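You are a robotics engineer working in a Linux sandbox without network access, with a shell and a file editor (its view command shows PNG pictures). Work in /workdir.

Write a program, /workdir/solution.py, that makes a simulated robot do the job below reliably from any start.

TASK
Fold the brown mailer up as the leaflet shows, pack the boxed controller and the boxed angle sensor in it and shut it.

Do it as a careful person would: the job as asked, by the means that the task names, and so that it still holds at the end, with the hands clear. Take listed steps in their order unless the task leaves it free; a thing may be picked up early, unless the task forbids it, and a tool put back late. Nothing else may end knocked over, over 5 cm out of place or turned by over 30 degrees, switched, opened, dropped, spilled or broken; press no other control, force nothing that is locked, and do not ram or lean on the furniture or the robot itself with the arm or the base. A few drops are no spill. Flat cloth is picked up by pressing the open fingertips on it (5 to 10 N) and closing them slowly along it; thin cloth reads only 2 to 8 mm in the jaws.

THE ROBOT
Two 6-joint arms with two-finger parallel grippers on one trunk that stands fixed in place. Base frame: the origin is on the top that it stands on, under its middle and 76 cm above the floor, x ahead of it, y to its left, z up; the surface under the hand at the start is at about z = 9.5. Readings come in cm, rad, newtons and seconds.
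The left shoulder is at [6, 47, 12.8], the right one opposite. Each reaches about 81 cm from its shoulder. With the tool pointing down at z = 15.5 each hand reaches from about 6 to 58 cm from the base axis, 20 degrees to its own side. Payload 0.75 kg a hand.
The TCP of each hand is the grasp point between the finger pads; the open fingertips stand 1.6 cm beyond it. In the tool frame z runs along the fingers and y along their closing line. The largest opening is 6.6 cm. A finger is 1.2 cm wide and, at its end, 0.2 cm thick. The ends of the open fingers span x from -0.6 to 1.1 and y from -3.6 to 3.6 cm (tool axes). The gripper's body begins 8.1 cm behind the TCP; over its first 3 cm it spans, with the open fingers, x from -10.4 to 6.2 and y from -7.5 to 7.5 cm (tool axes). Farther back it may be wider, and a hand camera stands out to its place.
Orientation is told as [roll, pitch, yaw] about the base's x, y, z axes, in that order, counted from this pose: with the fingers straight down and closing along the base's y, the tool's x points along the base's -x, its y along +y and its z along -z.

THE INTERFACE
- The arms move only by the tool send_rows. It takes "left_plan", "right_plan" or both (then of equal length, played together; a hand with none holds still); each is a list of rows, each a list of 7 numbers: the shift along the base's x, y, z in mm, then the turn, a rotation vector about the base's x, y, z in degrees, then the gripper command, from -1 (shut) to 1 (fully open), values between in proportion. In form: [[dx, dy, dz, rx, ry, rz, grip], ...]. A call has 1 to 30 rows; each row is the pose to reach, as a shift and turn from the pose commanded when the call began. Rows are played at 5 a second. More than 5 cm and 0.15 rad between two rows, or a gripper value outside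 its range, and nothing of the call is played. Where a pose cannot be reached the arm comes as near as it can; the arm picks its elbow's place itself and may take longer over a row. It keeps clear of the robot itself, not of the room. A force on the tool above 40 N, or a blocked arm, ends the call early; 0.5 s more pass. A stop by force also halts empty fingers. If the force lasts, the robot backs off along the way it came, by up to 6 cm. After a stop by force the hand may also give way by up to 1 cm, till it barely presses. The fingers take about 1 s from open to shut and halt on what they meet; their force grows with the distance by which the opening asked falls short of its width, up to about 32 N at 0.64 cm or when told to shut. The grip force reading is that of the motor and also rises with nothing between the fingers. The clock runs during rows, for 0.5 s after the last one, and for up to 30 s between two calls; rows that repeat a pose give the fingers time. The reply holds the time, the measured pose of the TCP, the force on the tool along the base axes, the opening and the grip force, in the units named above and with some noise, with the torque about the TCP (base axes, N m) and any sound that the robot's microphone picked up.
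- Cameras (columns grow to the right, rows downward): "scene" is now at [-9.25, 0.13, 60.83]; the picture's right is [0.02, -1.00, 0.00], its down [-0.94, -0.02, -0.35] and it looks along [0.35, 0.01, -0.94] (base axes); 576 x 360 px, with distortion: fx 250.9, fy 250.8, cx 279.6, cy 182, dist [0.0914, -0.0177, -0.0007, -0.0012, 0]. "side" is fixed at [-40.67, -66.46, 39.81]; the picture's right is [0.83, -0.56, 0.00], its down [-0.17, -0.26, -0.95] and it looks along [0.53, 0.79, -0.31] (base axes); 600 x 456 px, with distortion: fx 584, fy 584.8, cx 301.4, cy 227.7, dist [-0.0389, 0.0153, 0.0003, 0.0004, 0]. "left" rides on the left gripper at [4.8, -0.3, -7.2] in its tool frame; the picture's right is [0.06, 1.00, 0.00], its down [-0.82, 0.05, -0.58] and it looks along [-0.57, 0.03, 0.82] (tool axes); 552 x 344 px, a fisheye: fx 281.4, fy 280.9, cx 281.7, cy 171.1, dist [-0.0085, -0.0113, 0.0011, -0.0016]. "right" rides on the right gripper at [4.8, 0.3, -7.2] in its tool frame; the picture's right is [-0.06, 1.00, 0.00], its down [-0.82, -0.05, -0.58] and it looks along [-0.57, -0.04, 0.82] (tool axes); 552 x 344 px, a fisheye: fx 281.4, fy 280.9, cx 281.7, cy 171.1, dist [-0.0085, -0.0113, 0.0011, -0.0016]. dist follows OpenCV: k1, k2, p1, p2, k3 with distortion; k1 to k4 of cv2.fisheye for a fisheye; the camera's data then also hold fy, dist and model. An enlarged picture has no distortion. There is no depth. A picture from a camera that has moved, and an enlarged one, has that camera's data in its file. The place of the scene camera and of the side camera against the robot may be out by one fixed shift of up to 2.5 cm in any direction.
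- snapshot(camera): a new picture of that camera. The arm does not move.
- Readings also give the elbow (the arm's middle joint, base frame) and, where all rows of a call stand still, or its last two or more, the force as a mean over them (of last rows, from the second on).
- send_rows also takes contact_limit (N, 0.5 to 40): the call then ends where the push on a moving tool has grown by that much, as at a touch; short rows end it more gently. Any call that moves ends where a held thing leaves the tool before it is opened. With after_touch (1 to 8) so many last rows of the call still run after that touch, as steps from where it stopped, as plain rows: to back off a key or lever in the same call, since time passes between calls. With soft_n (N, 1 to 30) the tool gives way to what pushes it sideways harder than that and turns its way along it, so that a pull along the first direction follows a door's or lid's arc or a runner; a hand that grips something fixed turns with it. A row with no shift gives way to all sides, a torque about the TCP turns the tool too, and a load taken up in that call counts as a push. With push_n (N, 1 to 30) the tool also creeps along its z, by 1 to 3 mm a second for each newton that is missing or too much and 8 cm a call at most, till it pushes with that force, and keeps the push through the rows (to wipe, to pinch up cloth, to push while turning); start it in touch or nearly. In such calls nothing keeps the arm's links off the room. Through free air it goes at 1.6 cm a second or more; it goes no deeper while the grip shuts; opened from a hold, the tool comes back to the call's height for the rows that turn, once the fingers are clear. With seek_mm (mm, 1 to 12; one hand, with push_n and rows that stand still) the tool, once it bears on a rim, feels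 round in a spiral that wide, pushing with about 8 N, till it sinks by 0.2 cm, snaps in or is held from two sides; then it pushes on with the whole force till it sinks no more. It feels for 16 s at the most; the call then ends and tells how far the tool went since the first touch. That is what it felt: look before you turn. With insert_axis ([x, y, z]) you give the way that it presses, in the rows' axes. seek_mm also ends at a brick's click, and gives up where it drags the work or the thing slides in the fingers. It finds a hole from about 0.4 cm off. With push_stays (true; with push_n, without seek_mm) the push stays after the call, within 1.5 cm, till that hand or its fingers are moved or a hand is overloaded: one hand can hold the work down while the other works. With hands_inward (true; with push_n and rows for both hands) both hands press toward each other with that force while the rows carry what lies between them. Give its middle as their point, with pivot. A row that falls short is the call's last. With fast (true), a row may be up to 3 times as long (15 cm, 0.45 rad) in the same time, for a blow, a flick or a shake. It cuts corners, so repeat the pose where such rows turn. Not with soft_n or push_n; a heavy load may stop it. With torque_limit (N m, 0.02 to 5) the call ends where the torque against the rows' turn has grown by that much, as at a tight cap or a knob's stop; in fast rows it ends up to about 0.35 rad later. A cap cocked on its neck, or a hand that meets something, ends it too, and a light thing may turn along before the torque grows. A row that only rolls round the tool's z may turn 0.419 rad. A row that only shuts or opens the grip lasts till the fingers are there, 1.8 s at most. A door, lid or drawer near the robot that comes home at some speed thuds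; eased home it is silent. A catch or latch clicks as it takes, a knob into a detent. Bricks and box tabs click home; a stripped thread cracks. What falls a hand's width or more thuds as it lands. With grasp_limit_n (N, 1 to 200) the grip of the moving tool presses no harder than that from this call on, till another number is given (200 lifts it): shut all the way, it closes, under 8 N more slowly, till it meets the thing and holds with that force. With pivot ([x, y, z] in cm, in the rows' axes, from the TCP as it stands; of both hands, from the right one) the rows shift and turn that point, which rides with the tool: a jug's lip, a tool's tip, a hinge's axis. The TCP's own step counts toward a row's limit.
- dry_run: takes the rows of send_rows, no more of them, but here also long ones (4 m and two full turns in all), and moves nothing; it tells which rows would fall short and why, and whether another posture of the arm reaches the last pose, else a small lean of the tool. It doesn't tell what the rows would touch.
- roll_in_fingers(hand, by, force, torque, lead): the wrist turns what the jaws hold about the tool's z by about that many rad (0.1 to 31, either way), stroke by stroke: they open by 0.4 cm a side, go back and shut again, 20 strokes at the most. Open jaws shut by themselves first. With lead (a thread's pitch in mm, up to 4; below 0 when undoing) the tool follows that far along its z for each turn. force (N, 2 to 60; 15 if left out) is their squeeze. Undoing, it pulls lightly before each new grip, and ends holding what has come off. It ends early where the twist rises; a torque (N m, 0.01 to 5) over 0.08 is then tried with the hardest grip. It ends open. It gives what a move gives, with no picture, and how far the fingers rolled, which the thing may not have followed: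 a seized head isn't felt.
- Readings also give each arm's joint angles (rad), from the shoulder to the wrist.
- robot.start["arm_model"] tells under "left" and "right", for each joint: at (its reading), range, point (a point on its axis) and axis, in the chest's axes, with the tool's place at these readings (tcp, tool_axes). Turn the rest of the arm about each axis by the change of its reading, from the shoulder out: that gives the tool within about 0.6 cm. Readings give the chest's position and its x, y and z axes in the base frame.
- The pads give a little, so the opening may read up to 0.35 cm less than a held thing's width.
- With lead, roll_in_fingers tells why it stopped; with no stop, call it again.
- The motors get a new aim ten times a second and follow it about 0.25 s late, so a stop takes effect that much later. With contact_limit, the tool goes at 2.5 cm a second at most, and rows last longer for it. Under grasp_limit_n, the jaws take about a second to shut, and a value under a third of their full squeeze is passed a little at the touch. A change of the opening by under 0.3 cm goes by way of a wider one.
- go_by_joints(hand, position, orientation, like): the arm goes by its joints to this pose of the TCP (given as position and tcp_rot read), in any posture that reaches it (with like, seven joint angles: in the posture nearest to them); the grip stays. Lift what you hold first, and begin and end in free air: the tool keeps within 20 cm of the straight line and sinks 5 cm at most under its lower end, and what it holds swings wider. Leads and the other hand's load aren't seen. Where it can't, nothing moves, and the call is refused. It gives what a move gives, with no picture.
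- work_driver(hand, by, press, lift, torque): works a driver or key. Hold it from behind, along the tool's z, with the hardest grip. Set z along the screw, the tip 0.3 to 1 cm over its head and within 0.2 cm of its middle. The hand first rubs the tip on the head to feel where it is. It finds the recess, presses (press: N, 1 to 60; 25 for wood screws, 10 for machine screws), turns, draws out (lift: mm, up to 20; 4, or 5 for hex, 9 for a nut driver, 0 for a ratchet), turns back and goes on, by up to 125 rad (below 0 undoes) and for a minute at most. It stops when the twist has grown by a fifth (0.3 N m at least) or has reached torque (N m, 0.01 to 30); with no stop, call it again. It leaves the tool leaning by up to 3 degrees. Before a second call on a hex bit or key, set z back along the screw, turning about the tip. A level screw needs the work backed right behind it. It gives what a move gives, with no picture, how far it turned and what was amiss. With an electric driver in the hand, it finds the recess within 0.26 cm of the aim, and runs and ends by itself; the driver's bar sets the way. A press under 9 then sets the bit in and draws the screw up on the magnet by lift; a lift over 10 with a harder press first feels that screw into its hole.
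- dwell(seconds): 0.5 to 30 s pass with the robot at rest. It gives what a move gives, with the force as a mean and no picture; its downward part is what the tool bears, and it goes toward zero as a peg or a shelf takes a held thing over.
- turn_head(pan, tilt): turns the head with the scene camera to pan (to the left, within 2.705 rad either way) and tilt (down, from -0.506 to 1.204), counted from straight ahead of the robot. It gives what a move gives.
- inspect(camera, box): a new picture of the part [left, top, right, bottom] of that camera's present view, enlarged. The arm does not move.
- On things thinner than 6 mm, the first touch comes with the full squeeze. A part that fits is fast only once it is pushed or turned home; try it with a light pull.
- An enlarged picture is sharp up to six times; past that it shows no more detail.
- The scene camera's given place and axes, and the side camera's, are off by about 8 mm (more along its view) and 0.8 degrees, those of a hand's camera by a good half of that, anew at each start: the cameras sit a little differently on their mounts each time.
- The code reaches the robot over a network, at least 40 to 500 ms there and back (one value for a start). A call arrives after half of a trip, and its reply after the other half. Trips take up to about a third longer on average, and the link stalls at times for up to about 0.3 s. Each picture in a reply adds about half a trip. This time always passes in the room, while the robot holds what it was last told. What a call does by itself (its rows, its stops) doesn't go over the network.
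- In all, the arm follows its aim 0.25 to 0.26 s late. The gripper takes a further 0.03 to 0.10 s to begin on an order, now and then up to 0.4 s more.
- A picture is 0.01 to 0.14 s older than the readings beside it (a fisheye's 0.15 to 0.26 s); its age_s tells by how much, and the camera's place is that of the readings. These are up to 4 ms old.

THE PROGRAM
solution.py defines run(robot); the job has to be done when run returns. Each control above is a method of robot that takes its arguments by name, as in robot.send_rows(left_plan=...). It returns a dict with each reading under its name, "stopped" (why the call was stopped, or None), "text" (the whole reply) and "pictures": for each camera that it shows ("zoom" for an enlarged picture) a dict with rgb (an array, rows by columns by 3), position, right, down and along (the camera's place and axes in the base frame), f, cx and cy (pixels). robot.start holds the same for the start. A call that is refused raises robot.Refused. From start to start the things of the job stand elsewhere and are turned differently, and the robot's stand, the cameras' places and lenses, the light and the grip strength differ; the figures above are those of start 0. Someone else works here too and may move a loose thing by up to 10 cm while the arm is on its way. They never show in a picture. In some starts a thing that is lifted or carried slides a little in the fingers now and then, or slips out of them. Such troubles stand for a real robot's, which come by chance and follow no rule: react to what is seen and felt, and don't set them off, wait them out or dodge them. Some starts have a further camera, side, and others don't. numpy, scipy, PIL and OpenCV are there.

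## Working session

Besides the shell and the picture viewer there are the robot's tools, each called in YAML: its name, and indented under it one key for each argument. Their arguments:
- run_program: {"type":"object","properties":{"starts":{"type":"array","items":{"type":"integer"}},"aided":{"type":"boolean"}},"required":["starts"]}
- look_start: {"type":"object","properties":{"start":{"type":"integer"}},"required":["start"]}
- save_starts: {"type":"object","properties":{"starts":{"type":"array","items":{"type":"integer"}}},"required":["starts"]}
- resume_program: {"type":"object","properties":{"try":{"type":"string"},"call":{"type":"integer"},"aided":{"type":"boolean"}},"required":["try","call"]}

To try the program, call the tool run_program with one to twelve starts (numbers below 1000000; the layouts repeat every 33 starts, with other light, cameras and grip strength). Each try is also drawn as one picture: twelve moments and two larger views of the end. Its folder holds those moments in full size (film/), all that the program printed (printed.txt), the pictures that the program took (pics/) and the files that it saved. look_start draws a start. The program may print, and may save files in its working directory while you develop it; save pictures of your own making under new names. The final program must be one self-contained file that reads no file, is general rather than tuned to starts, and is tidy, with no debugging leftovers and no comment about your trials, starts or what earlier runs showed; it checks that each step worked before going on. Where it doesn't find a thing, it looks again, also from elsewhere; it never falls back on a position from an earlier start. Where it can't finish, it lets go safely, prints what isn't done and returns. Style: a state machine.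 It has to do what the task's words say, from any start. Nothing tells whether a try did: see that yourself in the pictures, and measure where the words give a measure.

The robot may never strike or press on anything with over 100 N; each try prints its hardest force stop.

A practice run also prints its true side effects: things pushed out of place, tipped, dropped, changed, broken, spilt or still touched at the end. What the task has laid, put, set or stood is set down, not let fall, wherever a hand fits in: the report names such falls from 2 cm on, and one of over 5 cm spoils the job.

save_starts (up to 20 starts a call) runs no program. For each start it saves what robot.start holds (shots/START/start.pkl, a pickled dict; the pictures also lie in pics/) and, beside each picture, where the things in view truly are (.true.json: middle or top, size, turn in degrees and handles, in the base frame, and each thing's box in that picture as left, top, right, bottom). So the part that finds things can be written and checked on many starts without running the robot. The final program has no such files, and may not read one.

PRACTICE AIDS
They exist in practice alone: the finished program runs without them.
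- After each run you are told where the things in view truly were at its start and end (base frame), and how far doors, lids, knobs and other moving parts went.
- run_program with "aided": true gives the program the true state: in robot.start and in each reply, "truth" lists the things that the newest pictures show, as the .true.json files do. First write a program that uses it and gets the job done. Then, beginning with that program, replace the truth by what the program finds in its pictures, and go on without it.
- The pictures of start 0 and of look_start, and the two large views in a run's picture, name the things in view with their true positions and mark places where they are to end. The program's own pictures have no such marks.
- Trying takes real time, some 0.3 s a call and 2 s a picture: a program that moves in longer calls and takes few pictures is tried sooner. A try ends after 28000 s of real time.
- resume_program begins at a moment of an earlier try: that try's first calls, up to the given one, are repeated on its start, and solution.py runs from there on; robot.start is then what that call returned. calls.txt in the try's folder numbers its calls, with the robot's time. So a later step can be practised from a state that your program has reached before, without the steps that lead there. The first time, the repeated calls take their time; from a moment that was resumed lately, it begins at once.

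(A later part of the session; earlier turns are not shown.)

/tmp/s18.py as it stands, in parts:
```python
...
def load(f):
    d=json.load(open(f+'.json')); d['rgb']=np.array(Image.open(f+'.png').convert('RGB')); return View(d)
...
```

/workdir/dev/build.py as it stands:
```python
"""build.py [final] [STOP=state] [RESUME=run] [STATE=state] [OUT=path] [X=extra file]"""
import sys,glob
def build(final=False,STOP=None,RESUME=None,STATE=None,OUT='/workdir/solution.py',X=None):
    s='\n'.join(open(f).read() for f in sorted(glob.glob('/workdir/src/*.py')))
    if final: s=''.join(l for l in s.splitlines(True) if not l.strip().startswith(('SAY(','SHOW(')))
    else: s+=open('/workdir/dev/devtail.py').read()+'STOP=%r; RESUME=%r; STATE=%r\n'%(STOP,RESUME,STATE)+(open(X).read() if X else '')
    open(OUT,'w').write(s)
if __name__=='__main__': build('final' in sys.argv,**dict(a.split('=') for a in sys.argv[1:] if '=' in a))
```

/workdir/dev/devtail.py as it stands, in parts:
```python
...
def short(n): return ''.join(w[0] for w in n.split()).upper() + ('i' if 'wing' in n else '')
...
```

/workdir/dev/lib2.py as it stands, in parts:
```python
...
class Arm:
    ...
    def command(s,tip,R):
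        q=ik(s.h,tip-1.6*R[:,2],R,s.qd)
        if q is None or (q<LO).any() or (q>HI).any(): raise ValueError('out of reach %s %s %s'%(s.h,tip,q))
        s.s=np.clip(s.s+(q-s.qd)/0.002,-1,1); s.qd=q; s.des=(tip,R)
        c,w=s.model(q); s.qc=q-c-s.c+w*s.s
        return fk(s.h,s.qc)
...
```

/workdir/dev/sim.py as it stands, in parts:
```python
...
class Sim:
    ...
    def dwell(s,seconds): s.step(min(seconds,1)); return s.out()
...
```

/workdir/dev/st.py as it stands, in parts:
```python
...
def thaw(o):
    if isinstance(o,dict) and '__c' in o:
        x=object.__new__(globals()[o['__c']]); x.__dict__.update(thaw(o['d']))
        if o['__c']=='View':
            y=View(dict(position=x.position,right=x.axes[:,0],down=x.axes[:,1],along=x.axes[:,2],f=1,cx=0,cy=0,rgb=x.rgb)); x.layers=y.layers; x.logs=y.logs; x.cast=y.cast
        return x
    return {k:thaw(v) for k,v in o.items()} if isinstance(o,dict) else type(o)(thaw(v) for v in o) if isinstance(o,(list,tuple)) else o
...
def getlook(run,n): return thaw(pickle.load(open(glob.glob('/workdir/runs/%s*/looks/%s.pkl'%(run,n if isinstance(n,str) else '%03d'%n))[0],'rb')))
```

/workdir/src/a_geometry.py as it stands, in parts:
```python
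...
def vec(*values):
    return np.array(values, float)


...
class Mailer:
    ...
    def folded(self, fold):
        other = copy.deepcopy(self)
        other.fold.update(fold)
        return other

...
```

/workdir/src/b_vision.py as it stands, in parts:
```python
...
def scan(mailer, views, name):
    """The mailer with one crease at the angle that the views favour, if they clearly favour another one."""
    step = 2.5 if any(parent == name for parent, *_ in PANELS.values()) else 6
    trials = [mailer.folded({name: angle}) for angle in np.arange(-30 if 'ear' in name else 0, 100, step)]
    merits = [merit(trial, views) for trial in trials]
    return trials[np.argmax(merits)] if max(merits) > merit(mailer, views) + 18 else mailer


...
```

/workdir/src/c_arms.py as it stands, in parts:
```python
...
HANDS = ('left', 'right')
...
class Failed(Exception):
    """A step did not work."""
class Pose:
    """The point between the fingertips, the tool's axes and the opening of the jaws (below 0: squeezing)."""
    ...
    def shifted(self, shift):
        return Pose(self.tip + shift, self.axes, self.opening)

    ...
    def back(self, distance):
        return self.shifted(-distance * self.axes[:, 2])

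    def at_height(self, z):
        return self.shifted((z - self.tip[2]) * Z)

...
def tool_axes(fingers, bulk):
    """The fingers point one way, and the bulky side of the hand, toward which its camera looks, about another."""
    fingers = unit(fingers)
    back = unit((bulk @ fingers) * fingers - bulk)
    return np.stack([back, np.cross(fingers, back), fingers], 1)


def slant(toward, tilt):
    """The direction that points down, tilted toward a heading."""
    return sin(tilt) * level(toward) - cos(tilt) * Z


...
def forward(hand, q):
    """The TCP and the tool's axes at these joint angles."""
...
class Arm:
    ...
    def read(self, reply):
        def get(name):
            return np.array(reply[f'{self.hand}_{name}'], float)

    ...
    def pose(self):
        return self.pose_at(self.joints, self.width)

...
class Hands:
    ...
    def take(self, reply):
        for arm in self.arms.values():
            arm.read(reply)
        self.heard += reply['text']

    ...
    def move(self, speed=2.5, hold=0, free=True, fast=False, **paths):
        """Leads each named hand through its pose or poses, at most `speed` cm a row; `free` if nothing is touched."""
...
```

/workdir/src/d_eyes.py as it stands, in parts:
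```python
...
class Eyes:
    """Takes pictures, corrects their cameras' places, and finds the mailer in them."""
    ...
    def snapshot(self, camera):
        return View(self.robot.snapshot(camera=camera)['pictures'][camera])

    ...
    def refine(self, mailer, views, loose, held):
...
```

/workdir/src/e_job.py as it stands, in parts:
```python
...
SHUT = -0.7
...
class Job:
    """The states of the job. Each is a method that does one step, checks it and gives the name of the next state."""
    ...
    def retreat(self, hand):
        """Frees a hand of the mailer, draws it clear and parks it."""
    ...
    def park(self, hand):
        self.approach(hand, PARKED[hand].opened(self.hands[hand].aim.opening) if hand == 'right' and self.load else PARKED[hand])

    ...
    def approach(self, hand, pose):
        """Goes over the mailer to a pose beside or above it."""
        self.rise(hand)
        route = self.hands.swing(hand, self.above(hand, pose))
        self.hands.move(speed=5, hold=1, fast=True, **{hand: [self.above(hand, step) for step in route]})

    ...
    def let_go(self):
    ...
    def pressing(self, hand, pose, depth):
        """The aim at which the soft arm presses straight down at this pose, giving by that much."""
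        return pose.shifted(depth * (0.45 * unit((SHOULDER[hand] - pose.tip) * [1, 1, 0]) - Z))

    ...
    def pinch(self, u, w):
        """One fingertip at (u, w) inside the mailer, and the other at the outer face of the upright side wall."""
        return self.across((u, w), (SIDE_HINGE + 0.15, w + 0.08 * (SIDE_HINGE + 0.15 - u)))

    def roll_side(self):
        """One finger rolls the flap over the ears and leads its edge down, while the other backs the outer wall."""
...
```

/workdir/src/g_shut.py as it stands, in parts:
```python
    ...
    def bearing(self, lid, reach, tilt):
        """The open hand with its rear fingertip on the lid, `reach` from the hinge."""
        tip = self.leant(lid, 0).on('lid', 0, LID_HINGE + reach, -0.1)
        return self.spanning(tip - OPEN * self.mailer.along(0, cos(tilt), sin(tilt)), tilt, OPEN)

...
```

```bash
cd /workdir && cut -c1-260 runs/076_start22/log.txt
```

```text
434 #0 TEXT ['2.81 times; it has an f, cx and cy of its own']
434 #204 resumed 426.4 exp
426 #204 STATE exp
448 #216 PROBE before [('right', ['124.8'], 'meas', array([ 14.47, -10.69,  19.39]), 'mycmd', array([ 14.15, -10.93,  19.64]))]
451 #218   squeezed l tip [ 2.29 14.36  2.81] err [-0.18  0.19 -0.11] rot [0.03 0.31 0.42] F [ 0.8 -3.3 -0.5] w 0.57
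451 #218 FAILED exp the right wall is not doubled
451 #218 STATE recover
465 #229   look 151 0.79 at [ 9.94 10.41  0.1 ] yaw 152.3 err [-0.46  0.61  0.  ] 0.3 tilt 0 FW 87/87 BW 85 LFE 90 LBE 90/89 LOW 90 LWT 90 LIW 90 RFE 90 RBE 90 ROW 90 RWT 90 RIW 90
465 #229   look 182 0.98 at [ 9.91 10.43  0.1 ] yaw 152.3 err [-0.49  0.63  0.  ] 0.3 tilt 0 FW 87/87 BW 85 LFE 90 LBE 90/89 LOW 90 LWT 90 LIW 90 RFE 90 RBE 90 RWT 90 RIW 90
465 #229 STATE turn_to_side
465 #229 STATE hold_for_side
474 #232   look 181 0.98 at [ 9.92 10.42  0.1 ] yaw 152.3 err [-0.48  0.62  0.  ] 0.3 tilt 0 FW 87/87 BW 85/84 LFE 90/89 LBE 90/89 LOW 90/90 LWT 90/90 LIW 90/89 RFE 90 RBE 90 RWT 90 RIW 90
479 #234   hold r tip [17.37  8.63  2.83] err [-0.51  0.14 -0.22] rot [ 0.15 -0.36 -0.28] F [-0.5 -4.3  3.8] w 0.74
482 #236   bear r tip [17.65  8.85  2.79] err [-0.19  0.55  1.07] rot [ 1.79 -0.61 -0.03] F [ 1.5  4.2 14. ] w 0.72
482 #237   look 130 0.79 at [ 9.71 11.04  0.1 ] yaw 151.4 err [-0.59  0.64 -0.  ] 0.4 tilt 0 FW 86/87 BW 85/84 LFE 90/90 LBE 90/90 LOW 90/90 LWT 90/91 LIW 90/89 RFE 90/19 RBE 90/78 RWT 90 RIW 90
482 #239   look 101 0.54 at [ 4.31 13.91  0.1 ] yaw 151.5 err [-5.89  3.51 -0.  ] 0.5 tilt 0 FW 86/87 BW 80/84 LFE 90/90 LBE 90/90 LOW 90/90 LWT 90/91 LIW 90/89 RFE 90/19 RBE 90/78 RWT 90 RIW 90
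482 #239 STATE fold_ear
498 #244   ear l tip [ 6.62 15.93  2.46] err [-0.51 -0.8   0.66] rot [-2.89  1.26 -0.15] F [-7.2 -6.5 11.5] w 0.0
500 #247   look 168 0.72 at [10.17 10.57  0.1 ] yaw 152.9 err [-0.43  0.57 -0.  ] -0.1 tilt 0 FW 87/87 BW 85 LFE 90/90 LBE 90/90 LOW 91/90 LWT 90/92 LIW 90/89 RFE 71/73 RBE 90/78 RWT 90/28 RIW 90/7
500 #249   look 162 0.70 at [10.13 10.61  0.1 ] yaw 152.9 err [-0.47  0.61 -0.  ] -0.1 tilt 0 FW 87/87 BW 85 LFE 90/90 LBE 90/90 LOW 91/90 LWT 90/92 LIW 90/89 RFE 51/73 RBE 90/78 RWT 90/28 RIW 90/7
500 #249 STATE fold_ear
514 #252   ear l tip [ 7.02 15.47  2.33] err [-0.42 -0.72  0.54] rot [-2.87  0.87  0.22] F [-3.6 -5.6  9.8] w 0.0
517 #255   look 152 0.80 at [10.04 10.68  0.1 ] yaw 152.3 err [-0.56  0.68 -0.  ] 0.3 tilt 0 FW 87/87 BW 85 LFE 90/90 LBE 90/90 LOW 90/90 LWT 90/92 LIW 90/89 RFE 26/79 RBE 90/78 RWT 90/22 RIW 90/25
517 #255   look 162 0.85 at [10.04 10.69  0.1 ] yaw 152.2 err [-0.56  0.69 -0.  ] 0.2 tilt 0 FW 87/87 BW 85 LFE 90/90 LBE 90/90 LOW 90/90 LWT 90/92 LIW 90/89 RFE 78/79 RBE 90/78 RWT 90/22 RIW 90/25
517 #255 STATE fold_ear
528 #258   ear l tip [ 6.89 16.6   1.52] err [-0.49  0.26 -0.28] rot [ 0.38  0.6  -0.68] F [-10.9   4.4  -1.2] w 0.0
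530 #261   look 176 0.71 at [10.89  8.27  0.1 ] yaw 166.4 err [-0.31  0.57 -0.  ] 0.4 tilt 0 FW 87/87 BW 87/86 LFE 90/90 LBE 90/90 LOW 91/90 LWT 90/93 LIW 90/87 RFE 82/79 RBE 90 RWT 90/30 RIW 90/35
530 #263   look 109 0.46 at [ 7.33 10.51  0.1 ] yaw 159.2 err [-3.27  1.71  0.  ] 0.2 tilt 0 FW 87/87 BW 90/86 LFE 90/90 LBE 90/90 LOW 90/90 LWT 90/93 LIW 90/87 RFE 83/79 RBE 90 RWT 90/31 RIW 90/36
530 #263 FAILED fold_ear the mailer is not where it should be
530 #263 STATE recover
554 #275   look 189 0.96 at [ 9.8  10.35  0.1 ] yaw 152.0 err [-0.4   0.55  0.  ] 0.0 tilt 0 FW 86/87 BW 87 LFE 90 LBE 90/89 LOW 91 LWT 90 LIW 90 RFE 82 RBE 90 RWT 90 RIW 90
554 #275 STATE turn_to_side
554 #275 STATE hold_for_side
562 #278   look 187 0.98 at [ 9.77 10.36  0.1 ] yaw 152.0 err [-0.43  0.56  0.  ] 0.0 tilt 0 FW 86/87 BW 87/86 LFE 90/89 LBE 90/89 LOW 91/90 LWT 90/91 LIW 90/88 RFE 82 RBE 90 RWT 90 RIW 90
571 #280   hold r tip [17.37  8.69  2.59] err [-0.3   0.26 -0.45] rot [ 0.06 -0.14 -0.01] F [0.4 4.2 5.7] w 0.79
574 #282   bear r tip [17.87  9.08  2.63] err [-0.13  0.64  1.14] rot [ 1.73 -0.18  0.19] F [ 1.3  6.9 17.5] w 0.72
574 #283   look 142 0.95 at [ 9.85 10.98  0.1 ] yaw 152.0 err [-0.45  0.58  0.  ] 0.0 tilt 0 FW 86/87 BW 87/86 LFE 90/90 LBE 90/90 LOW 91/90 LWT 90/91 LIW 90/89 RFE 82/79 RBE 90/78 RWT 90 RIW 90
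574 #283 STATE fold_ear
588 #288   ear l tip [ 6.69 16.73  1.63] err [-0.52  0.08 -0.17] rot [ 0.35  0.37 -0.43] F [-9.   2.4 -0.6] w 0.02
591 #291   look 165 0.74 at [ 9.94 10.43  0.1 ] yaw 153.9 err [-0.56  0.63 -0.  ] -0.1 tilt 0 FW 86/87 BW 87 LFE 90/90 LBE 90/90 LOW 90/90 LWT 90/94 LIW 90/86 RFE 82/79 RBE 90/78 RWT 90/22 RIW 90/25
591 #293   look 147 0.77 at [ 9.74 10.54  0.1 ] yaw 153.8 err [-0.76  0.74 -0.  ] 0.8 tilt 0 FW 86/87 BW 87 LFE 90/90 LBE 90/90 LOW 91/90 LWT 90/94 LIW 90/86 RFE 82/79 RBE 90/78 RWT 90/22 RIW 90/25
591 #293 STATE fold_ear
605 #296   ear l tip [2.32 9.38 1.67] err [-1.29  0.02 -0.13] rot [-0.67  1.49 -0.56] F [-13.    7.9  -0.5] w 0.02
609 #299   look 213 0.86 at [10.33 11.3   0.1 ] yaw 148.5 err [-0.57  0.7   0.  ] 0.5 tilt 0 FW 86/87 BW 87 LFE 90/90 LBE 90/90 LOW 90/90 LWT 90/95 LIW 90/85 RFE 82/79 RBE 22/78 RWT 90/22 RIW 90/26
609 #299 STATE fold_ear
619 #302   ear l tip [ 4.35 10.79  1.98] err [0.24 0.08 0.18] rot [-0.86  1.02  1.37] F [ 1.3 11.  10.2] w 0.02
622 #305   look 165 0.90 at [10.03 11.38  0.1 ] yaw 148.6 err [-0.57  0.68 -0.  ] 0.6 tilt 0 FW 86/87 BW 87 LFE 90/90 LBE 90/90 LOW 90/90 LWT 90/95 LIW 90/86 RFE 82/79 RBE 82/88 RWT 90/22 RIW 90/27
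622 #305 STATE raise_side
639 #312   up l tip [ 6.91 12.86 13.09] err [ 0.07  0.   -0.08] rot [ 0.13 -0.23  0.12] F [ 0.6  3.3 -0.4] w 6.59
639 #312   up r tip [17.92  8.8   2.4 ] err [-0.08  0.35  0.91] rot [ 1.08 -0.3  -0.1 ] F [ 0.2 -6.9  4. ] w 0.74
642 #315   look 241 0.71 at [ 9.89 10.73  0.11] yaw 151.6 err [-0.51  0.63  0.01] 0.6 tilt 0 FW 86/87 BW 87/86 LFE 90/90 LBE 90/90 LOW 89/90 LWT 90/96 LIW 90/85 RFE 82 RBE 82 RWT 90/28 RIW 90/34
642 #317   look 158 0.56 at [ 7.6  11.93  0.09] yaw 152.5 err [-2.8   1.83 -0.01] 1.5 tilt 0 FW 86/87 BW 91/86 LFE 90/90 LBE 90/90 LOW 91/90 LWT 90/96 LIW 90/85 RFE 82 RBE 82 ROW 25 RWT 90/28 RIW 90/34
642 #317 FAILED raise_side the right outer wall stays at -1 degrees
642 #317 STATE recover
665 #329   look 193 0.98 at [ 9.76 10.72  0.1 ] yaw 151.7 err [-0.54  0.62  0.  ] 0.7 tilt 0 FW 86/87 BW 86 LFE 90 LBE 90/89 LOW 89 LWT 90 LIW 90 RFE 82 RBE 82 RWT 90 RIW 90
665 #329 STATE turn_to_side
665 #329 STATE hold_for_side
674 #332   look 192 0.99 at [ 9.78 10.71  0.1 ] yaw 151.7 err [-0.52  0.61  0.  ] 0.7 tilt 0 FW 86/87 BW 86/86 LFE 90/89 LBE 90/89 LOW 90/90 LWT 90/93 LIW 90/86 RFE 82 RBE 82 RWT 90 RIW 90
683 #334   hold r tip [17.87  8.69  3.25] err [ 0.15 -0.01  0.2 ] rot [ 0.3  -0.04 -0.31] F [0.5 0.7 5.6] w 0.78
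686 #336   bear r tip [18.63  8.49  2.69] err [0.14 0.34 0.54] rot [ 1.16 -0.03 -0.08] F [1.4 7.1 8.7] w 0.87
686 #337   look 162 0.98 at [10.58 10.54  0.1 ] yaw 151.2 err [-0.52  0.64  0.  ] 0.2 tilt 0 FW 86/87 BW 86/86 LFE 90/90 LBE 90/90 LOW 90/90 LWT 90/94 LIW 90/87 RFE 82/79 RBE 82/88 RWT 90 RIW 90
686 #337 STATE fold_ear
700 #342   ear l tip [ 7.43 16.49  1.33] err [-0.6   0.25 -0.47] rot [ 1.25  0.69 -1.19] F [-12.6   3.7   0.3] w 0.0
703 #345   look 190 0.74 at [10.86  9.17  0.1 ] yaw 157.9 err [-0.34  0.57  0.  ] -0.1 tilt 0 FW 86/87 BW 87/86 LFE 90/90 LBE 90/90 LOW 91/90 LWT 90/94 LIW 90/86 RFE 70/79 RBE 82 ROW 4/4 RWT 90/16 RIW 90/32
703 #347   look 100 0.45 at [ 6.69 10.79  0.1 ] yaw 158.3 err [-4.51  2.19 -0.  ] 0.3 tilt 0 FW 86/87 BW 90/86 LFE 90/90 LBE 90/90 LOW 90/90 LWT 90/94 LIW 90/86 RFE 17/79 RBE 82 ROW 2/5 RWT 90/16 RIW 90/32
703 #347 STATE fold_ear
716 #350   ear l tip [ 7.46 15.01  1.13] err [-0.19  0.48 -0.67] rot [ 1.64  0.38 -0.14] F [-8.8  2.8 -3.4] w 0.0
719 #353   look 112 0.55 at [8.98 7.81 0.1 ] yaw 168.5 err [-3.72  1.31 -0.  ] 0.5 tilt 0 FW 86/87 BW 87/86 LFE 90/90 LBE 90/90 LOW 91/90 LWT 90/94 LIW 90/87 RFE 82/79 RBE 82 RWT 90/20 RIW 90/41
719 #355   look 106 0.52 at [8.98 7.8  0.1 ] yaw 168.7 err [-3.72  1.3  -0.  ] 0.7 tilt 0 FW 86/87 BW 86/86 LFE 90/90 LBE 90/90 LOW 91/90 LWT 90/94 LIW 90/87 RFE 82/79 RBE 82 RWT 90/20 RIW 90/41
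719 #355 FAILED fold_ear the mailer is not to be made out in the pictures
719 #355 STATE recover
743 #367   look 134 0.72 at [11.33  7.93  0.1 ] yaw 163.9 err [-1.87  1.03  0.  ] 0.9 tilt 0 FW 85 BW 87/86 LFE 90 LBE 90 LOW 91 LWT 90 LIW 90 RFE 82 RBE 82 RWT 90 RIW 90
743 #369   look 189 0.82 at [12.73  7.53  0.1 ] yaw 164.0 err [-0.47  0.63  0.  ] 1.0 tilt 0 FW 85 BW 87/86 LFE 90 LBE 90 LOW 90 LWT 90 LIW 90 RFE 82 RBE 82 RWT 90 RIW 90
743 #369 STATE turn_to_side
759 #372   look 189 0.81 at [12.69  7.54  0.1 ] yaw 164.0 err [-0.51  0.64  0.  ] 1.0 tilt 0 FW 85/85 BW 87 LFE 90/89 LBE 90 LOW 90/90 LWT 90/91 LIW 90/88 RFE 82 RBE 82 RWT 90 RIW 90
770 #374   hold l tip [20.7   6.41  3.17] err [ 0.11  0.1  -0.18] rot [ 0.05 -0.1   0.14] F [ 1.  -0.9  4.9] w 0.79
781 #380   look 209 0.87 at [10.92 10.24  0.1 ] yaw 154.0 err [-0.48  0.64  0.  ] 1.0 tilt 0 FW 85/85 BW 87 LFE 90 LBE 90 LOW 90 LWT 90 LIW 90 RFE 82/79 RBE 82 RWT 90 RIW 90
781 #380 STATE hold_for_side
786 #383   look 209 0.87 at [10.92 10.23  0.1 ] yaw 154.0 err [-0.48  0.63  0.  ] 1.0 tilt 0 FW 85/85 BW 87/86 LFE 90/89 LBE 90/89 LOW 90/90 LWT 90/90 LIW 90/89 RFE 82 RBE 82 RWT 90 RIW 90
796 #385   hold r tip [19.02  8.63  3.07] err [0.08 0.08 0.01] rot [ 0.12  0.01 -0.2 ] F [-0.3 -1.8  4.9] w 0.79
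799 #387   bear r tip [18.53  8.5   2.2 ] err [0.11 0.26 0.23] rot [0.86 0.09 0.11] F [2.2 9.3 6.2] w 0.82
799 #388   look 168 0.95 at [10.54 10.65  0.1 ] yaw 151.7 err [-0.56  0.65  0.  ] 0.7 tilt 0 FW 85/85 BW 87/86 LFE 90/90 LBE 90/90 LOW 90/90 LWT 90/91 LIW 90/90 RFE 82/78 RBE 82/88 RWT 90 RIW 90
799 #388 STATE fold_ear
813 #393   ear l tip [ 7.41 16.24  1.79] err [-0.53 -0.09 -0.01] rot [-0.4   0.47 -0.52] F [-9.8  1.1  0.6] w 0.01
816 #396   look 177 0.73 at [10.22 10.1   0.1 ] yaw 153.2 err [-0.48  0.7  -0.1 ] 0.2 tilt 1 FW 84/86 BW 88 LFE 90/90 LBE 90/90 LOW 90/90 LWT 90/91 LIW 90/89 RFE 82/78 RBE 82/88 RWT 90/11 RIW 90/30
816 #398   look 201 0.82 at [10.21 10.16  0.09] yaw 152.9 err [-0.49  0.66 -0.11] 0.9 tilt 1 FW 84/86 BW 88 LFE 90/90 LBE 90/90 LOW 90/90 LWT 90/91 LIW 90/89 RFE 82/78 RBE 82/88 RWT 90/11 RIW 90/30
816 #398 STATE fold_ear
830 #401   ear l tip [4.28 9.15 1.95] err [0.22 0.07 0.16] rot [-0.58  0.46  0.65] F [1.3 7.9 7.8] w 0.01
834 #404   look 214 0.88 at [10.6  10.63  0.1 ] yaw 149.7 err [-0.6   0.73 -0.1 ] 0.7 tilt 0 FW 85/86 BW 87 LFE 90/90 LBE 90/90 LOW 90/90 LWT 90/91 LIW 90/89 RFE 82/78 RBE 82/94 RWT 90/12 RIW 90/33
834 #404 STATE raise_side
851 #411   up l tip [ 7.33 12.13 13.24] err [-0.06  0.09  0.07] rot [-0.13  0.12  0.03] F [ 0.2  2.9 -0.1] w 6.59
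851 #411   up r tip [18.58  8.31  2.38] err [0.16 0.08 0.41] rot [ 0.68 -0.   -0.06] F [-1.7 -6.   1. ] w 0.7
854 #414   look 241 0.68 at [10.57 10.5   0.1 ] yaw 151.4 err [-0.63  0.7  -0.2 ] 0.4 tilt 1 FW 85/86 BW 87/86 LFE 90/90 LBE 90/90 LOW 89/90 LWT 90/90 LIW 90/91 RFE 82 RBE 82 RWT 90/19 RIW 89/43
854 #416   look 238 0.68 at [10.56 10.51  0.1 ] yaw 151.5 err [-0.54  0.71 -0.2 ] 0.5 tilt 1 FW 85/86 BW 87/86 LFE 90/90 LBE 90/90 LOW 90/90 LWT 90/90 LIW 90/91 RFE 82 RBE 82 RWT 90/19 RIW 89/43
854 #416 FAILED raise_side the right outer wall stays at -2 degrees
854 #416 STATE recover
878 #428   look 203 0.98 at [10.54 10.39  0.1 ] yaw 151.1 err [-0.56  0.69  0.  ] 0.1 tilt 0 FW 85/86 BW 87 LFE 90 LBE 90/89 LOW 90 LWT 90 LIW 90 RFE 82 RBE 82 RWT 90 RIW 89
878 #428 STATE turn_to_side
878 #428 STATE hold_for_side
886 #431   look 201 0.97 at [10.54 10.39  0.1 ] yaw 151.1 err [-0.56  0.69  0.  ] 0.1 tilt 0 FW 85/86 BW 87/86 LFE 90/89 LBE 90/89 LOW 89/90 LWT 90/89 LIW 90/90 RFE 82 RBE 82 RWT 90 RIW 89
891 #433   hold r tip [18.47  8.25  3.08] err [ 0.01 -0.06  0.02] rot [ 0.26 -0.03 -0.11] F [-0.1 -4.4  3.6] w 0.73
893 #435   bear r tip [18.49  8.53  3.06] err [0.13 0.43 1.09] rot [ 1.5  -0.13  0.12] F [ 0.8  5.3 14.3] w 0.74
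893 #436   look 154 0.96 at [10.47 10.57  0.1 ] yaw 151.8 err [-0.53  0.67  0.  ] 0.8 tilt 0 FW 85/86 BW 87/86 LFE 90/90 LBE 90/90 LOW 90/90 LWT 90/90 LIW 90/90 RFE 82/78 RBE 82/94 RWT 90 RIW 89
893 #436 STATE fold_ear
907 #441   ear l tip [ 7.2  16.47  1.25] err [-0.65  0.23 -0.55] rot [ 1.17  0.58 -1.38] F [-13.7   3.9  -1.9] w 0.0
910 #444   look 172 0.82 at [10.77  9.25  0.1 ] yaw 158.8 err [-0.53  0.65 -0.  ] 0.8 tilt 0 FW 85/86 BW 87/86 LFE 90/90 LBE 90/90 LOW 90/90 LWT 90/92 LIW 90/88 RFE 49/78 RBE 82 RWT 90/17 RIW 89/38
910 #444 STATE fold_ear
914 #445 TEXT ['stopped in row 5 (left hand): the force on the tool passed its limit at 47 N (the readings are from after the stop); the commanded pose is now the measured one']
914 #446 PROBE after fail ['left'] [('right', ['141.1'], 'meas', array([19.33,  8.38,  4.97]), 'mycmd', array([19.33,  8.38,  4.97]))]
916 #448 PROBE dwelt [('right', ['141.1'], 'meas', array([19.35,  8.37,  4.98]), 'mycmd', array([19.33,  8.38,  4.97]))]
916 #448 FAILED fold_ear the move was stopped: stopped in row 5 (left hand): the force on the tool passed its limit at 47 N (the readings are from after the stop); the commanded pose is now the measured one
916 #448 STATE give_up
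933 #459 END done cpu 787
```

```bash
cd /workdir && cat > xp/stop2.py <<'EOF'
def exp(self):
    H = self.hands; r = self.robot
    def probe(tag):
        rep = r.dry_run(right_plan=[[0, 0, 1500, 0, 0, 0, -1]])
        SAY('PROBE', tag, re.findall(r'short by ([\d.]+) cm', rep['text']), 'meas', forward('right', H['right'].joints)[0], 'mycmd', H['right'].command[0], 'F', H['right'].force)
    def up():
        p = Pose(vec(18, -8, 1), tool_axes(slant(90, 20), Y), SHUT)
        self.approach('right', p); H.move(right=p); H.move(speed=0.4, free=False, hold=2, right=self.pressing('right', p.at_height(0), 1.8))
    play = H.play
    def spy(rows, free, fast):
        if spy.on: probe('before')
        try: n = play(rows, free, fast)
        except Failed as e: probe('after fail %s' % list(rows)); H.take(r.dwell(seconds=1)); probe('dwelt'); spy.on = False; raise
        if n < 30: probe('after stop %s' % list(rows)); H.take(r.dwell(seconds=1)); probe('dwelt'); spy.on = False; raise Failed('x')
        return n
    spy.on = False
    H.play = spy
    def p2(*a):
        if a == (5.2, 1.4): self.let_go(); self.park('right'); up(); spy.on = True
        return Job.pinch(self, *a)
    self.pinch = p2
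    try:
        with contextlib.suppress(Failed): self.roll_side()
        spy.on = False
        for h in HANDS: self.retreat(h)
        for both in (False, True):
            up()
            p = Pose(vec(20, 33, 1), tool_axes(-Z, -Y), SHUT)
            self.approach('left', p); self.hands.move(left=p)
            spy.on = True
            with contextlib.suppress(Failed): self.hands.move(speed=0.2, free=False, left=p.shifted(-4 * Z), **({'right': H['right'].aim} if both else {}))
            spy.on = False
            for h in HANDS: self.retreat(h)
    except Failed as e: SAY('oops', e)
    del self.pinch
    return 'done'
Job.exp = exp
EOF
python3 dev/build.py RESUME=073_start22@136 STATE=exp X=xp/stop2.py
```

```text
(no output)
```

resume_program:
  try: "073_start22"
  call: 136
  aided: true

```text
start 22: the program ran to its end; ended at 344 s after 34 calls; force stops 2, the hardest at 49 N; side effects: none; picture: runs/077_start22/film.png
truly, at the start (base frame, cm): brown mailer middle [10.0, 15.5, 0.1], turned -84.0 degrees; boxed controller middle [12.8, -26.4, 1.4], turned -146.0 degrees; brown mailer inside top [10.4, 15.5, 0.3], turned -84.0 degrees; boxed angle sensor middle [7.9, -19.2, 1.4], turned -146.0 degrees; red crocodile clip middle [40.9, -7.8, 20.3], turned -85.0 degrees; red battery lead middle [34.3, -5.0, 12.0]; red motor switch middle [28.8, -21.0, 11.8], turned to 12.0 degrees (shut -12.0, open 12.0); black switch box middle [28.8, -21.0, 10.5], turned -90.0 degrees; lead battery middle [44.3, -8.1, 14.9], turned -85.0 degrees; mailer leaflet middle [48.0, 31.5, 13.3], turned -85.0 degrees; brown mailer tuck flap middle [33.2, 17.9, 0.1], turned to -0.0 degrees (shut 90.0, open 0.0); black battery lead middle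 [40.1, -22.7, 13.5]; brown mailer lid middle [25.8, 17.1, 0.1], turned to -0.0 degrees (shut 90.0, open 0.0); brown mailer right lid wing middle [26.7, 7.7, 0.1], turned to 0.0 degrees (shut 90.0, open 0.0); grey usb cable middle [49.0, -1.1, 4.1]; loose-ended white wire middle [40.4, -27.4, 12.0]
truly, at the end (base frame, cm): brown mailer middle [8.8, 10.3, 5.5], turned -24.0 degrees; boxed controller middle [12.8, -26.4, 1.4], turned -146.0 degrees; brown mailer inside top [8.9, 10.5, 5.1], turned -24.0 degrees; boxed angle sensor middle [7.9, -19.2, 1.4], turned -146.0 degrees; brown mailer right inner wall middle [25.4, 3.3, 6.6], turned to 1.0 degrees (shut 90.0, open 0.0); brown mailer right outer wall middle [19.2, 5.8, 6.2], turned to 0.5 degrees (shut 90.0, open 0.0); grey spares tray middle [10.4, -22.9, 0.5], turned -146.0 degrees; black switch box middle [28.8, -21.0, 10.5], turned -90.0 degrees; red motor switch middle [28.8, -21.0, 11.8], turned to 12.0 degrees (shut -12.0, open 12.0); brown mailer right back ear middle [19.6, 9.4, 0.7], turned to -16.8 degrees (shut 90.0, open 0.0); red battery lead middle [34.3, -5.0, 12.0]; brown mailer right front ear middle [18.5, 8.4, 12.2], turned to -1.1 degrees (shut 90.0, open 0.0); brown mailer back wall middle [10.5, 13.5, 0.6], turned to 84.5 degrees (shut 90.0, open 0.0); brown mailer front wall middle [9.3, 12.6, 11.6], turned to 70.7 degrees (shut 90.0, open 0.0); brown mailer tuck flap middle [16.7, 27.6, 1.1], turned to 1.2 degrees (shut 90.0, open 0.0); brown mailer right lid wing middle [22.4, 16.9, 1.4], turned to 0.0 degrees (shut 90.0, open 0.0)
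truly, parts that move: red motor switch turns from -12 (shut) to 12 (open) degrees: 12 at the start, 12 to 12 on the way, 12 at the end; brown mailer tuck flap turns from 90 (shut) to 0 (open) degrees: -0 at the start, -0 to 1.2 on the way, 1.2 at the end; brown mailer lid turns from 90 (shut) to 0 (open) degrees: -0 at the start, -0 to 1.3 on the way, 1.3 at the end; brown mailer right lid wing turns from 90 (shut) to 0 (open) degrees: 0 at the start, 0 to 0 on the way, 0 at the end; brown mailer right front ear turns from 90 (shut) to 0 (open) degrees: -1.2 at the start, -1.2 to -1.1 on the way, -1.1 at the end; brown mailer front wall turns from 90 (shut) to 0 (open) degrees: 80.4 at the start, 70.7 to 88.2 on the way, 70.7 at the end; brown mailer left inner wall turns from 90 (shut) to 0 (open) degrees: 1.3 at the start, 1.3 to 43.5 on the way, 23.2 at the end; brown mailer right outer wall turns from 90 (shut) to 0 (open) degrees: 0.5 at the start, 0.4 to 0.5 on the way, 0.5 at the end
```

```bash
cd /workdir && cut -c1-200 runs/077_start22/log.txt | head -30
```

```text
290 #136 resumed 294.8 exp
295 #136 STATE exp
323 #150 TEXT ['stopped in row 6 (right hand): the force on the tool passed its limit at 49 N (the readings are from after the stop); the commanded pose is now the measured one']
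323 #151 PROBE after fail ['right'] ['108.6'] meas [18.36 -8.71  3.08] mycmd [18.36 -8.71  3.08] F [-0.5 -1.6 -0.1]
325 #153 PROBE dwelt ['108.6'] meas [18.36 -8.71  3.1 ] mycmd [18.36 -8.71  3.08] F [-0.6 -1.3 -1.1]
347 #167 TEXT ['stopped in row 5 (right hand): the force on the tool passed its limit at 49 N (the readings are from after the stop); the commanded pose is now the measured one']
347 #168 PROBE after fail ['right'] ['108.7'] meas [18.36 -8.76  3.08] mycmd [18.36 -8.76  3.08] F [-0.3 -2.1 -0.1]
349 #170 PROBE dwelt ['108.7'] meas [18.35 -8.76  3.1 ] mycmd [18.36 -8.76  3.08] F [ 0.4 -1.2 -0.1]
349 #170 oops the move was stopped: stopped in row 5 (right hand): the force on the tool passed its limit at 49 N (the readings are from after the stop); the commanded pose is now the measured one
349 #170 END done cpu 62
```

```bash
cd /workdir && cat > xp/lid2.py <<'EOF'
def exp(self):
    H = self.hands; r = self.robot
    arm, flat = self.hands['left'], self.bearing(92, 6.5, 0)
    def pk(tag):
        n = r.n; r.snapshot(camera='scene'); T = r.truth
        SAY('   ', tag, 'z %.2f F %.1f' % (arm.pose.tip[2], arm.force[2]), ' '.join('%s %.1f' % (short(k), T['brown mailer ' + k]['now']) for k in ('lid', 'tuck flap', 'front wall', 'back wall', 'left lid wing', 'right lid wing') if T.get('brown mailer ' + k, {}).get('t', 0) > n))
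    pk('start')
    H.move(speed=0.5, free=False, left=self.bearing(84, 6.3, 0))
    for force, wait in ((0, 0), (0, 0), (0, 10), (8, 0), (14, 0)):
        for depth in (0.2, 0.5, 0.8, 1.1):
            H.move(speed=0.5, free=False, hold=1, left=self.pressing('left', flat, depth))
            if arm.pose.tip[2] < flat.tip[2] + 0.05 and arm.force[2] > force: break
        if wait: H.take(r.dwell(seconds=wait))
        pk('pressed %s %s' % (force, wait))
        H.move(speed=1, free=False, left=[flat, flat.back(3)]); pk('up')
        H.take(r.dwell(seconds=8)); pk('later')
    return 'done'
Job.exp = exp
EOF
python3 dev/build.py RESUME=073_start23@378 STATE=exp X=xp/lid2.py
```

```text
(no output)
```

resume_program:
  try: "073_start23"
  call: 378
  aided: true

```text
start 23: the program ran to its end; ended at 864 s after 36 calls; force stops 0; side effects: none; picture: runs/078_start23/film.png
truly, at the start (base frame, cm): brown mailer middle [12.8, 19.5, 0.1], turned -120.0 degrees; boxed controller middle [3.7, -20.8, 1.4], turned 122.0 degrees; brown mailer inside top [13.1, 19.3, 0.3], turned -120.0 degrees; boxed angle sensor middle [11.1, -16.3, 1.4], turned 122.0 degrees; red battery lead middle [34.3, -5.0, 12.0]; red crocodile clip middle [40.9, -7.8, 20.3], turned -85.0 degrees; lead battery middle [44.3, -8.1, 14.9], turned -85.0 degrees; brown mailer tuck flap middle [33.0, 7.8, 0.1], turned to -0.0 degrees (shut 90.0, open 0.0); brown mailer right lid wing middle [21.7, 3.3, 0.1], turned to 0.0 degrees (shut 90.0, open 0.0); brown mailer lid middle [26.5, 11.6, 0.1], turned to -0.0 degrees (shut 90.0, open 0.0); red motor switch middle [28.8, -21.0, 11.8], turned to 12.0 degrees (shut -12.0, open 12.0); black switch box middle [28.8, -21.0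, 10.5], turned -90.0 degrees; brown mailer right back ear middle [14.5, 6.9, 0.1], turned to 0.0 degrees (shut 90.0, open 0.0); grey usb cable middle [49.0, -1.1, 4.1]; brown mailer back wall middle [19.7, 15.5, 0.1], turned to -0.0 degrees (shut 90.0, open 0.0); black battery lead middle [40.1, -22.7, 13.5]
truly, at the end (base frame, cm): brown mailer middle [13.3, 16.2, 0.1], turned 168.0 degrees; boxed controller middle [9.7, 16.3, 1.3], turned -100.0 degrees; brown mailer inside top [13.2, 15.8, 0.3], turned 168.0 degrees; boxed angle sensor middle [16.1, 14.8, 1.2], turned 79.0 degrees; brown mailer lid middle [13.3, 16.0, 6.2], turned to 93.9 degrees (shut 90.0, open 0.0); brown mailer tuck flap middle [14.3, 20.7, 3.1], turned to 85.3 degrees (shut 90.0, open 0.0); brown mailer front wall middle [14.4, 21.3, 3.2], turned to 84.8 degrees (shut 90.0, open 0.0); brown mailer left wall top middle [21.1, 14.6, 6.4], turned to 92.8 degrees (shut 90.0, open 0.0); brown mailer left lid wing middle [20.3, 14.3, 3.9], turned to 91.1 degrees (shut 90.0, open 0.0); brown mailer right wall top middle [5.6, 17.9, 6.4], turned to 94.5 degrees (shut 90.0, open 0.0); brown mailer left inner wall middle [20.8, 14.6, 3.3], turned to 86.5 degrees (shut 90.0, open 0.0); brown mailer left outer wall middle [21.4, 14.5, 3.3], turned to 89.5 degrees (shut 90.0, open 0.0); brown mailer right lid wing middle [6.3, 17.3, 3.9], turned to 91.7 degrees (shut 90.0, open 0.0); brown mailer back wall middle [12.3, 11.4, 3.3], turned to 88.7 degrees (shut 90.0, open 0.0); brown mailer right front ear middle [6.2, 20.8, 3.3], turned to 89.4 degrees (shut 90.0, open 0.0); brown mailer right inner wall middle [5.9, 17.8, 3.3], turned to 84.9 degrees (shut 90.0, open 0.0)
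truly, parts that move: brown mailer tuck flap turns from 90 (shut) to 0 (open) degrees: -0 at the start, -0 to 124.9 on the way, 85.3 at the end; brown mailer right lid wing turns from 90 (shut) to 0 (open) degrees: 0 at the start, 0 to 91.8 on the way, 91.7 at the end; brown mailer lid turns from 90 (shut) to 0 (open) degrees: -0 at the start, -0 to 94 on the way, 93.9 at the end; red motor switch turns from -12 (shut) to 12 (open) degrees: 12 at the start, 12 to 12 on the way, 12 at the end; brown mailer right back ear turns from 90 (shut) to 0 (open) degrees: 0 at the start, 0 to 89.4 on the way, 89.4 at the end; brown mailer back wall turns from 90 (shut) to 0 (open) degrees: -0 at the start, -0 to 91.2 on the way, 88.7 at the end; brown mailer left lid wing turns from 90 (shut) to 0 (open) degrees: 91.2 at the start, 91.1 to 91.2 on the way, 91.1 at the end; brown mailer left wall top turns from 90 (shut) to 0 (open) degrees: 93.5 at the start, 92.8 to 93.5 on the way, 92.8 at the end
```

```bash
cd /workdir && cut -c1-150 runs/078_start23/log.txt | head -30
```

```text
782 #378 resumed 786.6 exp
787 #378 STATE exp
787 #379     start z 7.88 F 1.2 L 71.6 TF 100.8 FW 84.9 BW 91.2 LLWi 91.1 RLWi 91.8
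790 #382     pressed 0 0 z 6.23 F 6.9 L 91.4 TF 88.1 FW 84.9 BW 91.2 LLWi 91.1 RLWi 91.7
791 #384     up z 9.21 F -1.7 L 90.2 TF 89.2 FW 84.9 BW 91.2 LLWi 91.1 RLWi 91.7
800 #386     later z 9.54 F -2.0 L 90.2 TF 89.2 FW 84.9 BW 91.2 LLWi 91.1 RLWi 91.7
804 #389     pressed 0 0 z 6.17 F 16.3 L 92.1 TF 87.4 FW 84.9 BW 90.6 LLWi 91.1 RLWi 91.7
806 #391     up z 9.36 F -3.0 L 92.0 TF 87.4 FW 84.9 BW 90.6 LLWi 91.1 RLWi 91.7
815 #393     later z 9.68 F -1.4 L 92.0 TF 87.4 FW 84.9 BW 90.6 LLWi 91.1 RLWi 91.7
828 #396     pressed 0 10 z 6.20 F 9.9 L 92.1 TF 87.4 FW 84.9 BW 90.6 LLWi 91.1 RLWi 91.7
830 #398     up z 9.32 F -1.7 L 92.0 TF 87.4 FW 84.9 BW 90.6 LLWi 91.1 RLWi 91.7
839 #400     later z 9.64 F -0.9 L 92.0 TF 87.4 FW 84.9 BW 90.6 LLWi 91.1 RLWi 91.7
843 #403     pressed 8 0 z 6.16 F 16.0 L 93.2 TF 86.2 FW 84.9 BW 89.5 LLWi 91.1 RLWi 91.7
844 #405     up z 9.27 F -3.0 L 93.2 TF 86.1 FW 84.9 BW 89.5 LLWi 91.1 RLWi 91.7
853 #407     later z 9.56 F -1.3 L 93.2 TF 86.1 FW 84.9 BW 89.5 LLWi 91.1 RLWi 91.7
857 #410     pressed 14 0 z 6.18 F 15.2 L 94.0 TF 85.3 FW 84.9 BW 88.7 LLWi 91.1 RLWi 91.7
859 #412     up z 9.26 F -2.8 L 93.9 TF 85.3 FW 84.8 BW 88.7 LLWi 91.1 RLWi 91.7
868 #414     later z 9.59 F -1.5 L 93.9 TF 85.3 FW 84.8 BW 88.7 LLWi 91.1 RLWi 91.7
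868 #414 END done cpu 71
```

```bash
cd /workdir && cat dev/st.py; for r in runs/07[13]_start*; do echo -n "${r#runs/}: "; awk '/STATE raise_front/{exit} /press l|dragged l/' $r/log.txt | sed -E 's/.* (press|dragged) l tip \[ *([-0-9.]+) +([-0-9.]+) +([-0-9.]+) *\] err \[.* ([-0-9.]+) *\] rot.*F \[.* ([-0-9.]+) *\] w.*/\1 y\3 e\5 F\6;/' | sed 's/press/P/; s/dragged/D/' | tr '\n' ' ' | cut -c1-200; echo; done
```

```text
import json,glob,pickle,sys,time
exec(''.join(open(f).read()+'\n' for f in sorted(glob.glob('/workdir/src/*.py'))))
np.set_printoptions(precision=2,suppress=True,linewidth=170); SAY=print; SHOW=lambda *a:0
def thaw(o):
    if isinstance(o,dict) and '__c' in o:
        x=object.__new__(globals()[o['__c']]); x.__dict__.update(thaw(o['d']))
        if o['__c']=='View':
            y=View(dict(position=x.position,right=x.axes[:,0],down=x.axes[:,1],along=x.axes[:,2],f=1,cx=0,cy=0,rgb=x.rgb)); x.layers=y.layers; x.logs=y.logs; x.cast=y.cast
        return x
    return {k:thaw(v) for k,v in o.items()} if isinstance(o,dict) else type(o)(thaw(v) for v in o) if isinstance(o,(list,tuple)) else o
def getjob(run,call=9999):
    S=pickle.load(open(glob.glob('/workdir/runs/%s*/state.pkl'%run)[0],'rb')); k=min(S,key=lambda k:abs(S[k][1]-call)); state,n,a,arms,e=thaw(S[k])
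    class R: start=pickle.load(open('/workdir/shots/0/start.pkl','rb'))
    j=Job(R); j.__dict__.update(a); j.hands.arms.update(arms); j.eyes.__dict__.update(e); print(state,n); return j
def getlook(run,n): return thaw(pickle.load(open(glob.glob('/workdir/runs/%s*/looks/%s.pkl'%(run,n if isinstance(n,str) else '%03d'%n))[0],'rb')))
071_start0: P y13.69 e0.22 F20.4; D y20.43 e0.29 F6.1; 

071_start10: P y14.54 e0.26 F19.4; D y19.1 e0.17 F1.; P y17.01 e0.2 F19.1; D y19.13 e0.16 F2.5; 

071_start12: P y26.18 e0.23 F29.4; D y22.4 e0.37 F14.3; 

071_start13: P y19.2 e0.35 F23.7; D y17.88 e0.26 F9.6; 

071_start14: P y21.36 e0.22 F19.2; D y18.05 e0.23 F4.4; 

071_start15: P y25.8 e0.31 F32.4; D y20.85 e0.23 F8.4; 

071_start16: P y17.18 e0.21 F18.7; D y22.55 e0.24 F2.1; P y19.61 e0.22 F14.4; D y22.43 e0.23 F3.; 

071_start17: 
071_start19: P y17.25 e0.13 F17.4; P y17.25 e0.28 F23.; D y20.84 e0.38 F6.; 

071_start26: P y22.63 e0.26 F17.3; D y23.55 e0.34 F8.2; 

071_start7: P y17.44 e0.29 F21.3; D y20.37 e0.3 F3.2; P y19.35 e0.3 F20.2; D y20.29 e0.29 F4.3; 

071_start9: P y14.09 e0.26 F15.7; D y18.26 e0.23 F5.1; 

073_start10: P y14.48 e0.23 F18.9; D y19.15 e0.16 F0.9; P y17.17 e0.19 F17.4; D y19.17 e0.19 F2.7; 

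073_start17: P y31.1 e0.21 F21.1; D y24.56 e0.28 F17.; P y24.96 e0.24 F29.; D y23.52 e0.28 F15.2; 

073_start18: P y22.2 e0.23 F16.5; D y20.79 e0.29 F10.6; P y20.74 e0.26 F17.; D y20.43 e0.28 F4.; 

073_start20: P y24.84 e0.21 F25.6; D y23.54 e0.28 F8.8; 

073_start21: P y14.48 e0.17 F11.7; D y18.14 e0.21 F6.2; P y16.94 e0.18 F14.9; D y18.05 e0.19 F2.4; 

073_start22: P y16.5 e0.2 F17.4; D y18.02 e0.23 F2.3; P y16.92 e0.19 F20.5; D y17.95 e0.24 F2.5; 

073_start23: P y17.67 e0.26 F19.; D y17.28 e0.25 F10.2; P y17.04 e0.26 F19.3; D y17.34 e0.25 F5.1; 

073_start24: P y27.41 e0.26 F23.5; P y26.24 e0.25 F23.2; D y20.22 e0.23 F10.5; 

073_start25: P y20.43 e0.26 F24.4; D y19.27 e0.23 F6.; P y19.19 e0.23 F21.8; D y18.89 e0.23 F5.7; 

073_start27: P y22.07 e0.23 F21.9; D y21.98 e0.28 F5.7; 

073_start28: P y16.16 e0.23 F12.7; D y21.85 e0.23 F4.5; 

073_start9: P y14.06 e0.29 F17.4; D y18.19 e0.23 F4.5; 
```

```bash
cd /workdir && cat > /tmp/t1.py <<'EOF'
exec(open('/workdir/dev/st.py').read())
import re as _re
from multiprocessing import Pool
E=Eyes(None,None)
def one(a):
    run,n=a
    L=getlook(run+'/../'+run,n) if 0 else thaw(pickle.load(open('/workdir/runs/%s/looks/%03d.pkl'%(run,n),'rb')))
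    T=L['truth']; tl=T.get('brown mailer lid',{}).get('now'); tb=T.get('brown mailer back wall',{}).get('now')
    out=[]
    for bw,lid,lo in ((91,91,{'lid':10,'tuck flap':10}),):
        m=L['prior'].folded({'back wall':bw,'lid':lid,'tuck flap':88}); views=L['views']
        found,agree,share=E.refine(m,views,lo,False)
        for name in ('lid','tuck flap'):
            other=scan(found,views,name)
            if other is not found:
                results=(found,agree,share),E.refine(other,views,lo,False)
                found,agree,share=results[int(results[1][2]>share-0.01)]
        out.append('lean %.1f sh %.2f'%(found.fold['lid']+found.fold['back wall']-90,share))
    return run,n,'true %.1f'%(tl+(tb or 91.2)-90),out
jobs=[]
for d in sorted(glob.glob('/workdir/runs/07[13]_start*')):
    st=None
    for l in open(d+'/log.txt'):
        if 'STATE' in l: st=l.split()[-1]
        elif st=='press_lid' and ' look ' in l:
            j=(d.split('/')[-1],int(l.split()[1][1:]))
            if j not in jobs: jobs.append(j)
with Pool(2) as p:
    for r in p.map(one,jobs): print(*r)
EOF
time python3 /tmp/t1.py
```

```text
071_start0 350 true 91.6 ['lean 88.5 sh 0.93']
071_start10 414 true 92.6 ['lean 92.0 sh 0.94']
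071_start12 351 true 92.1 ['lean 88.5 sh 0.72']
071_start12 353 true 92.1 ['lean 88.5 sh 0.72']
071_start13 362 true 92.7 ['lean 91.7 sh 0.82']
071_start14 357 true 91.9 ['lean 92.0 sh 0.91']
071_start15 356 true 92.7 ['lean 88.5 sh 0.83']
071_start15 358 true 92.7 ['lean 88.5 sh 0.88']
071_start16 364 true 91.6 ['lean 92.0 sh 0.93']
071_start19 352 true 90.9 ['lean 88.5 sh 0.92']
071_start26 353 true 92.6 ['lean 88.5 sh 0.87']
071_start7 385 true 92.6 ['lean 88.5 sh 0.87']
071_start9 433 true 80.8 ['lean 82.4 sh 0.82']
071_start9 457 true 92.6 ['lean 88.5 sh 0.94']
073_start10 374 true 92.6 ['lean 92.0 sh 0.98']
073_start17 364 true 92.6 ['lean 88.5 sh 0.94']
073_start18 363 true 92.6 ['lean 91.9 sh 0.84']
073_start20 354 true 91.8 ['lean 92.0 sh 0.79']
073_start20 356 true 91.8 ['lean 92.0 sh 0.77']
073_start21 388 true 92.6 ['lean 91.2 sh 0.85']
073_start22 368 true 92.6 ['lean 88.5 sh 0.94']
073_start23 389 true 80.6 ['lean 81.1 sh 0.92']
073_start23 413 true 84.3 ['lean 85.2 sh 0.91']
073_start23 437 true 89.5 ['lean 92.0 sh 0.94']
073_start24 376 true 92.2 ['lean 88.5 sh 0.89']
073_start25 389 true 89.3 ['lean 92.0 sh 0.97']
073_start27 374 true 91.6 ['lean 92.0 sh 0.91']
073_start28 396 true 92.2 ['lean 87.7 sh 0.83']
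073_start28 398 true 92.2 ['lean 87.3 sh 0.88']
073_start9 355 true 92.6 ['lean 88.5 sh 0.92']
real	1m20.516s
user	2m31.961s
sys	0m0.637s
```

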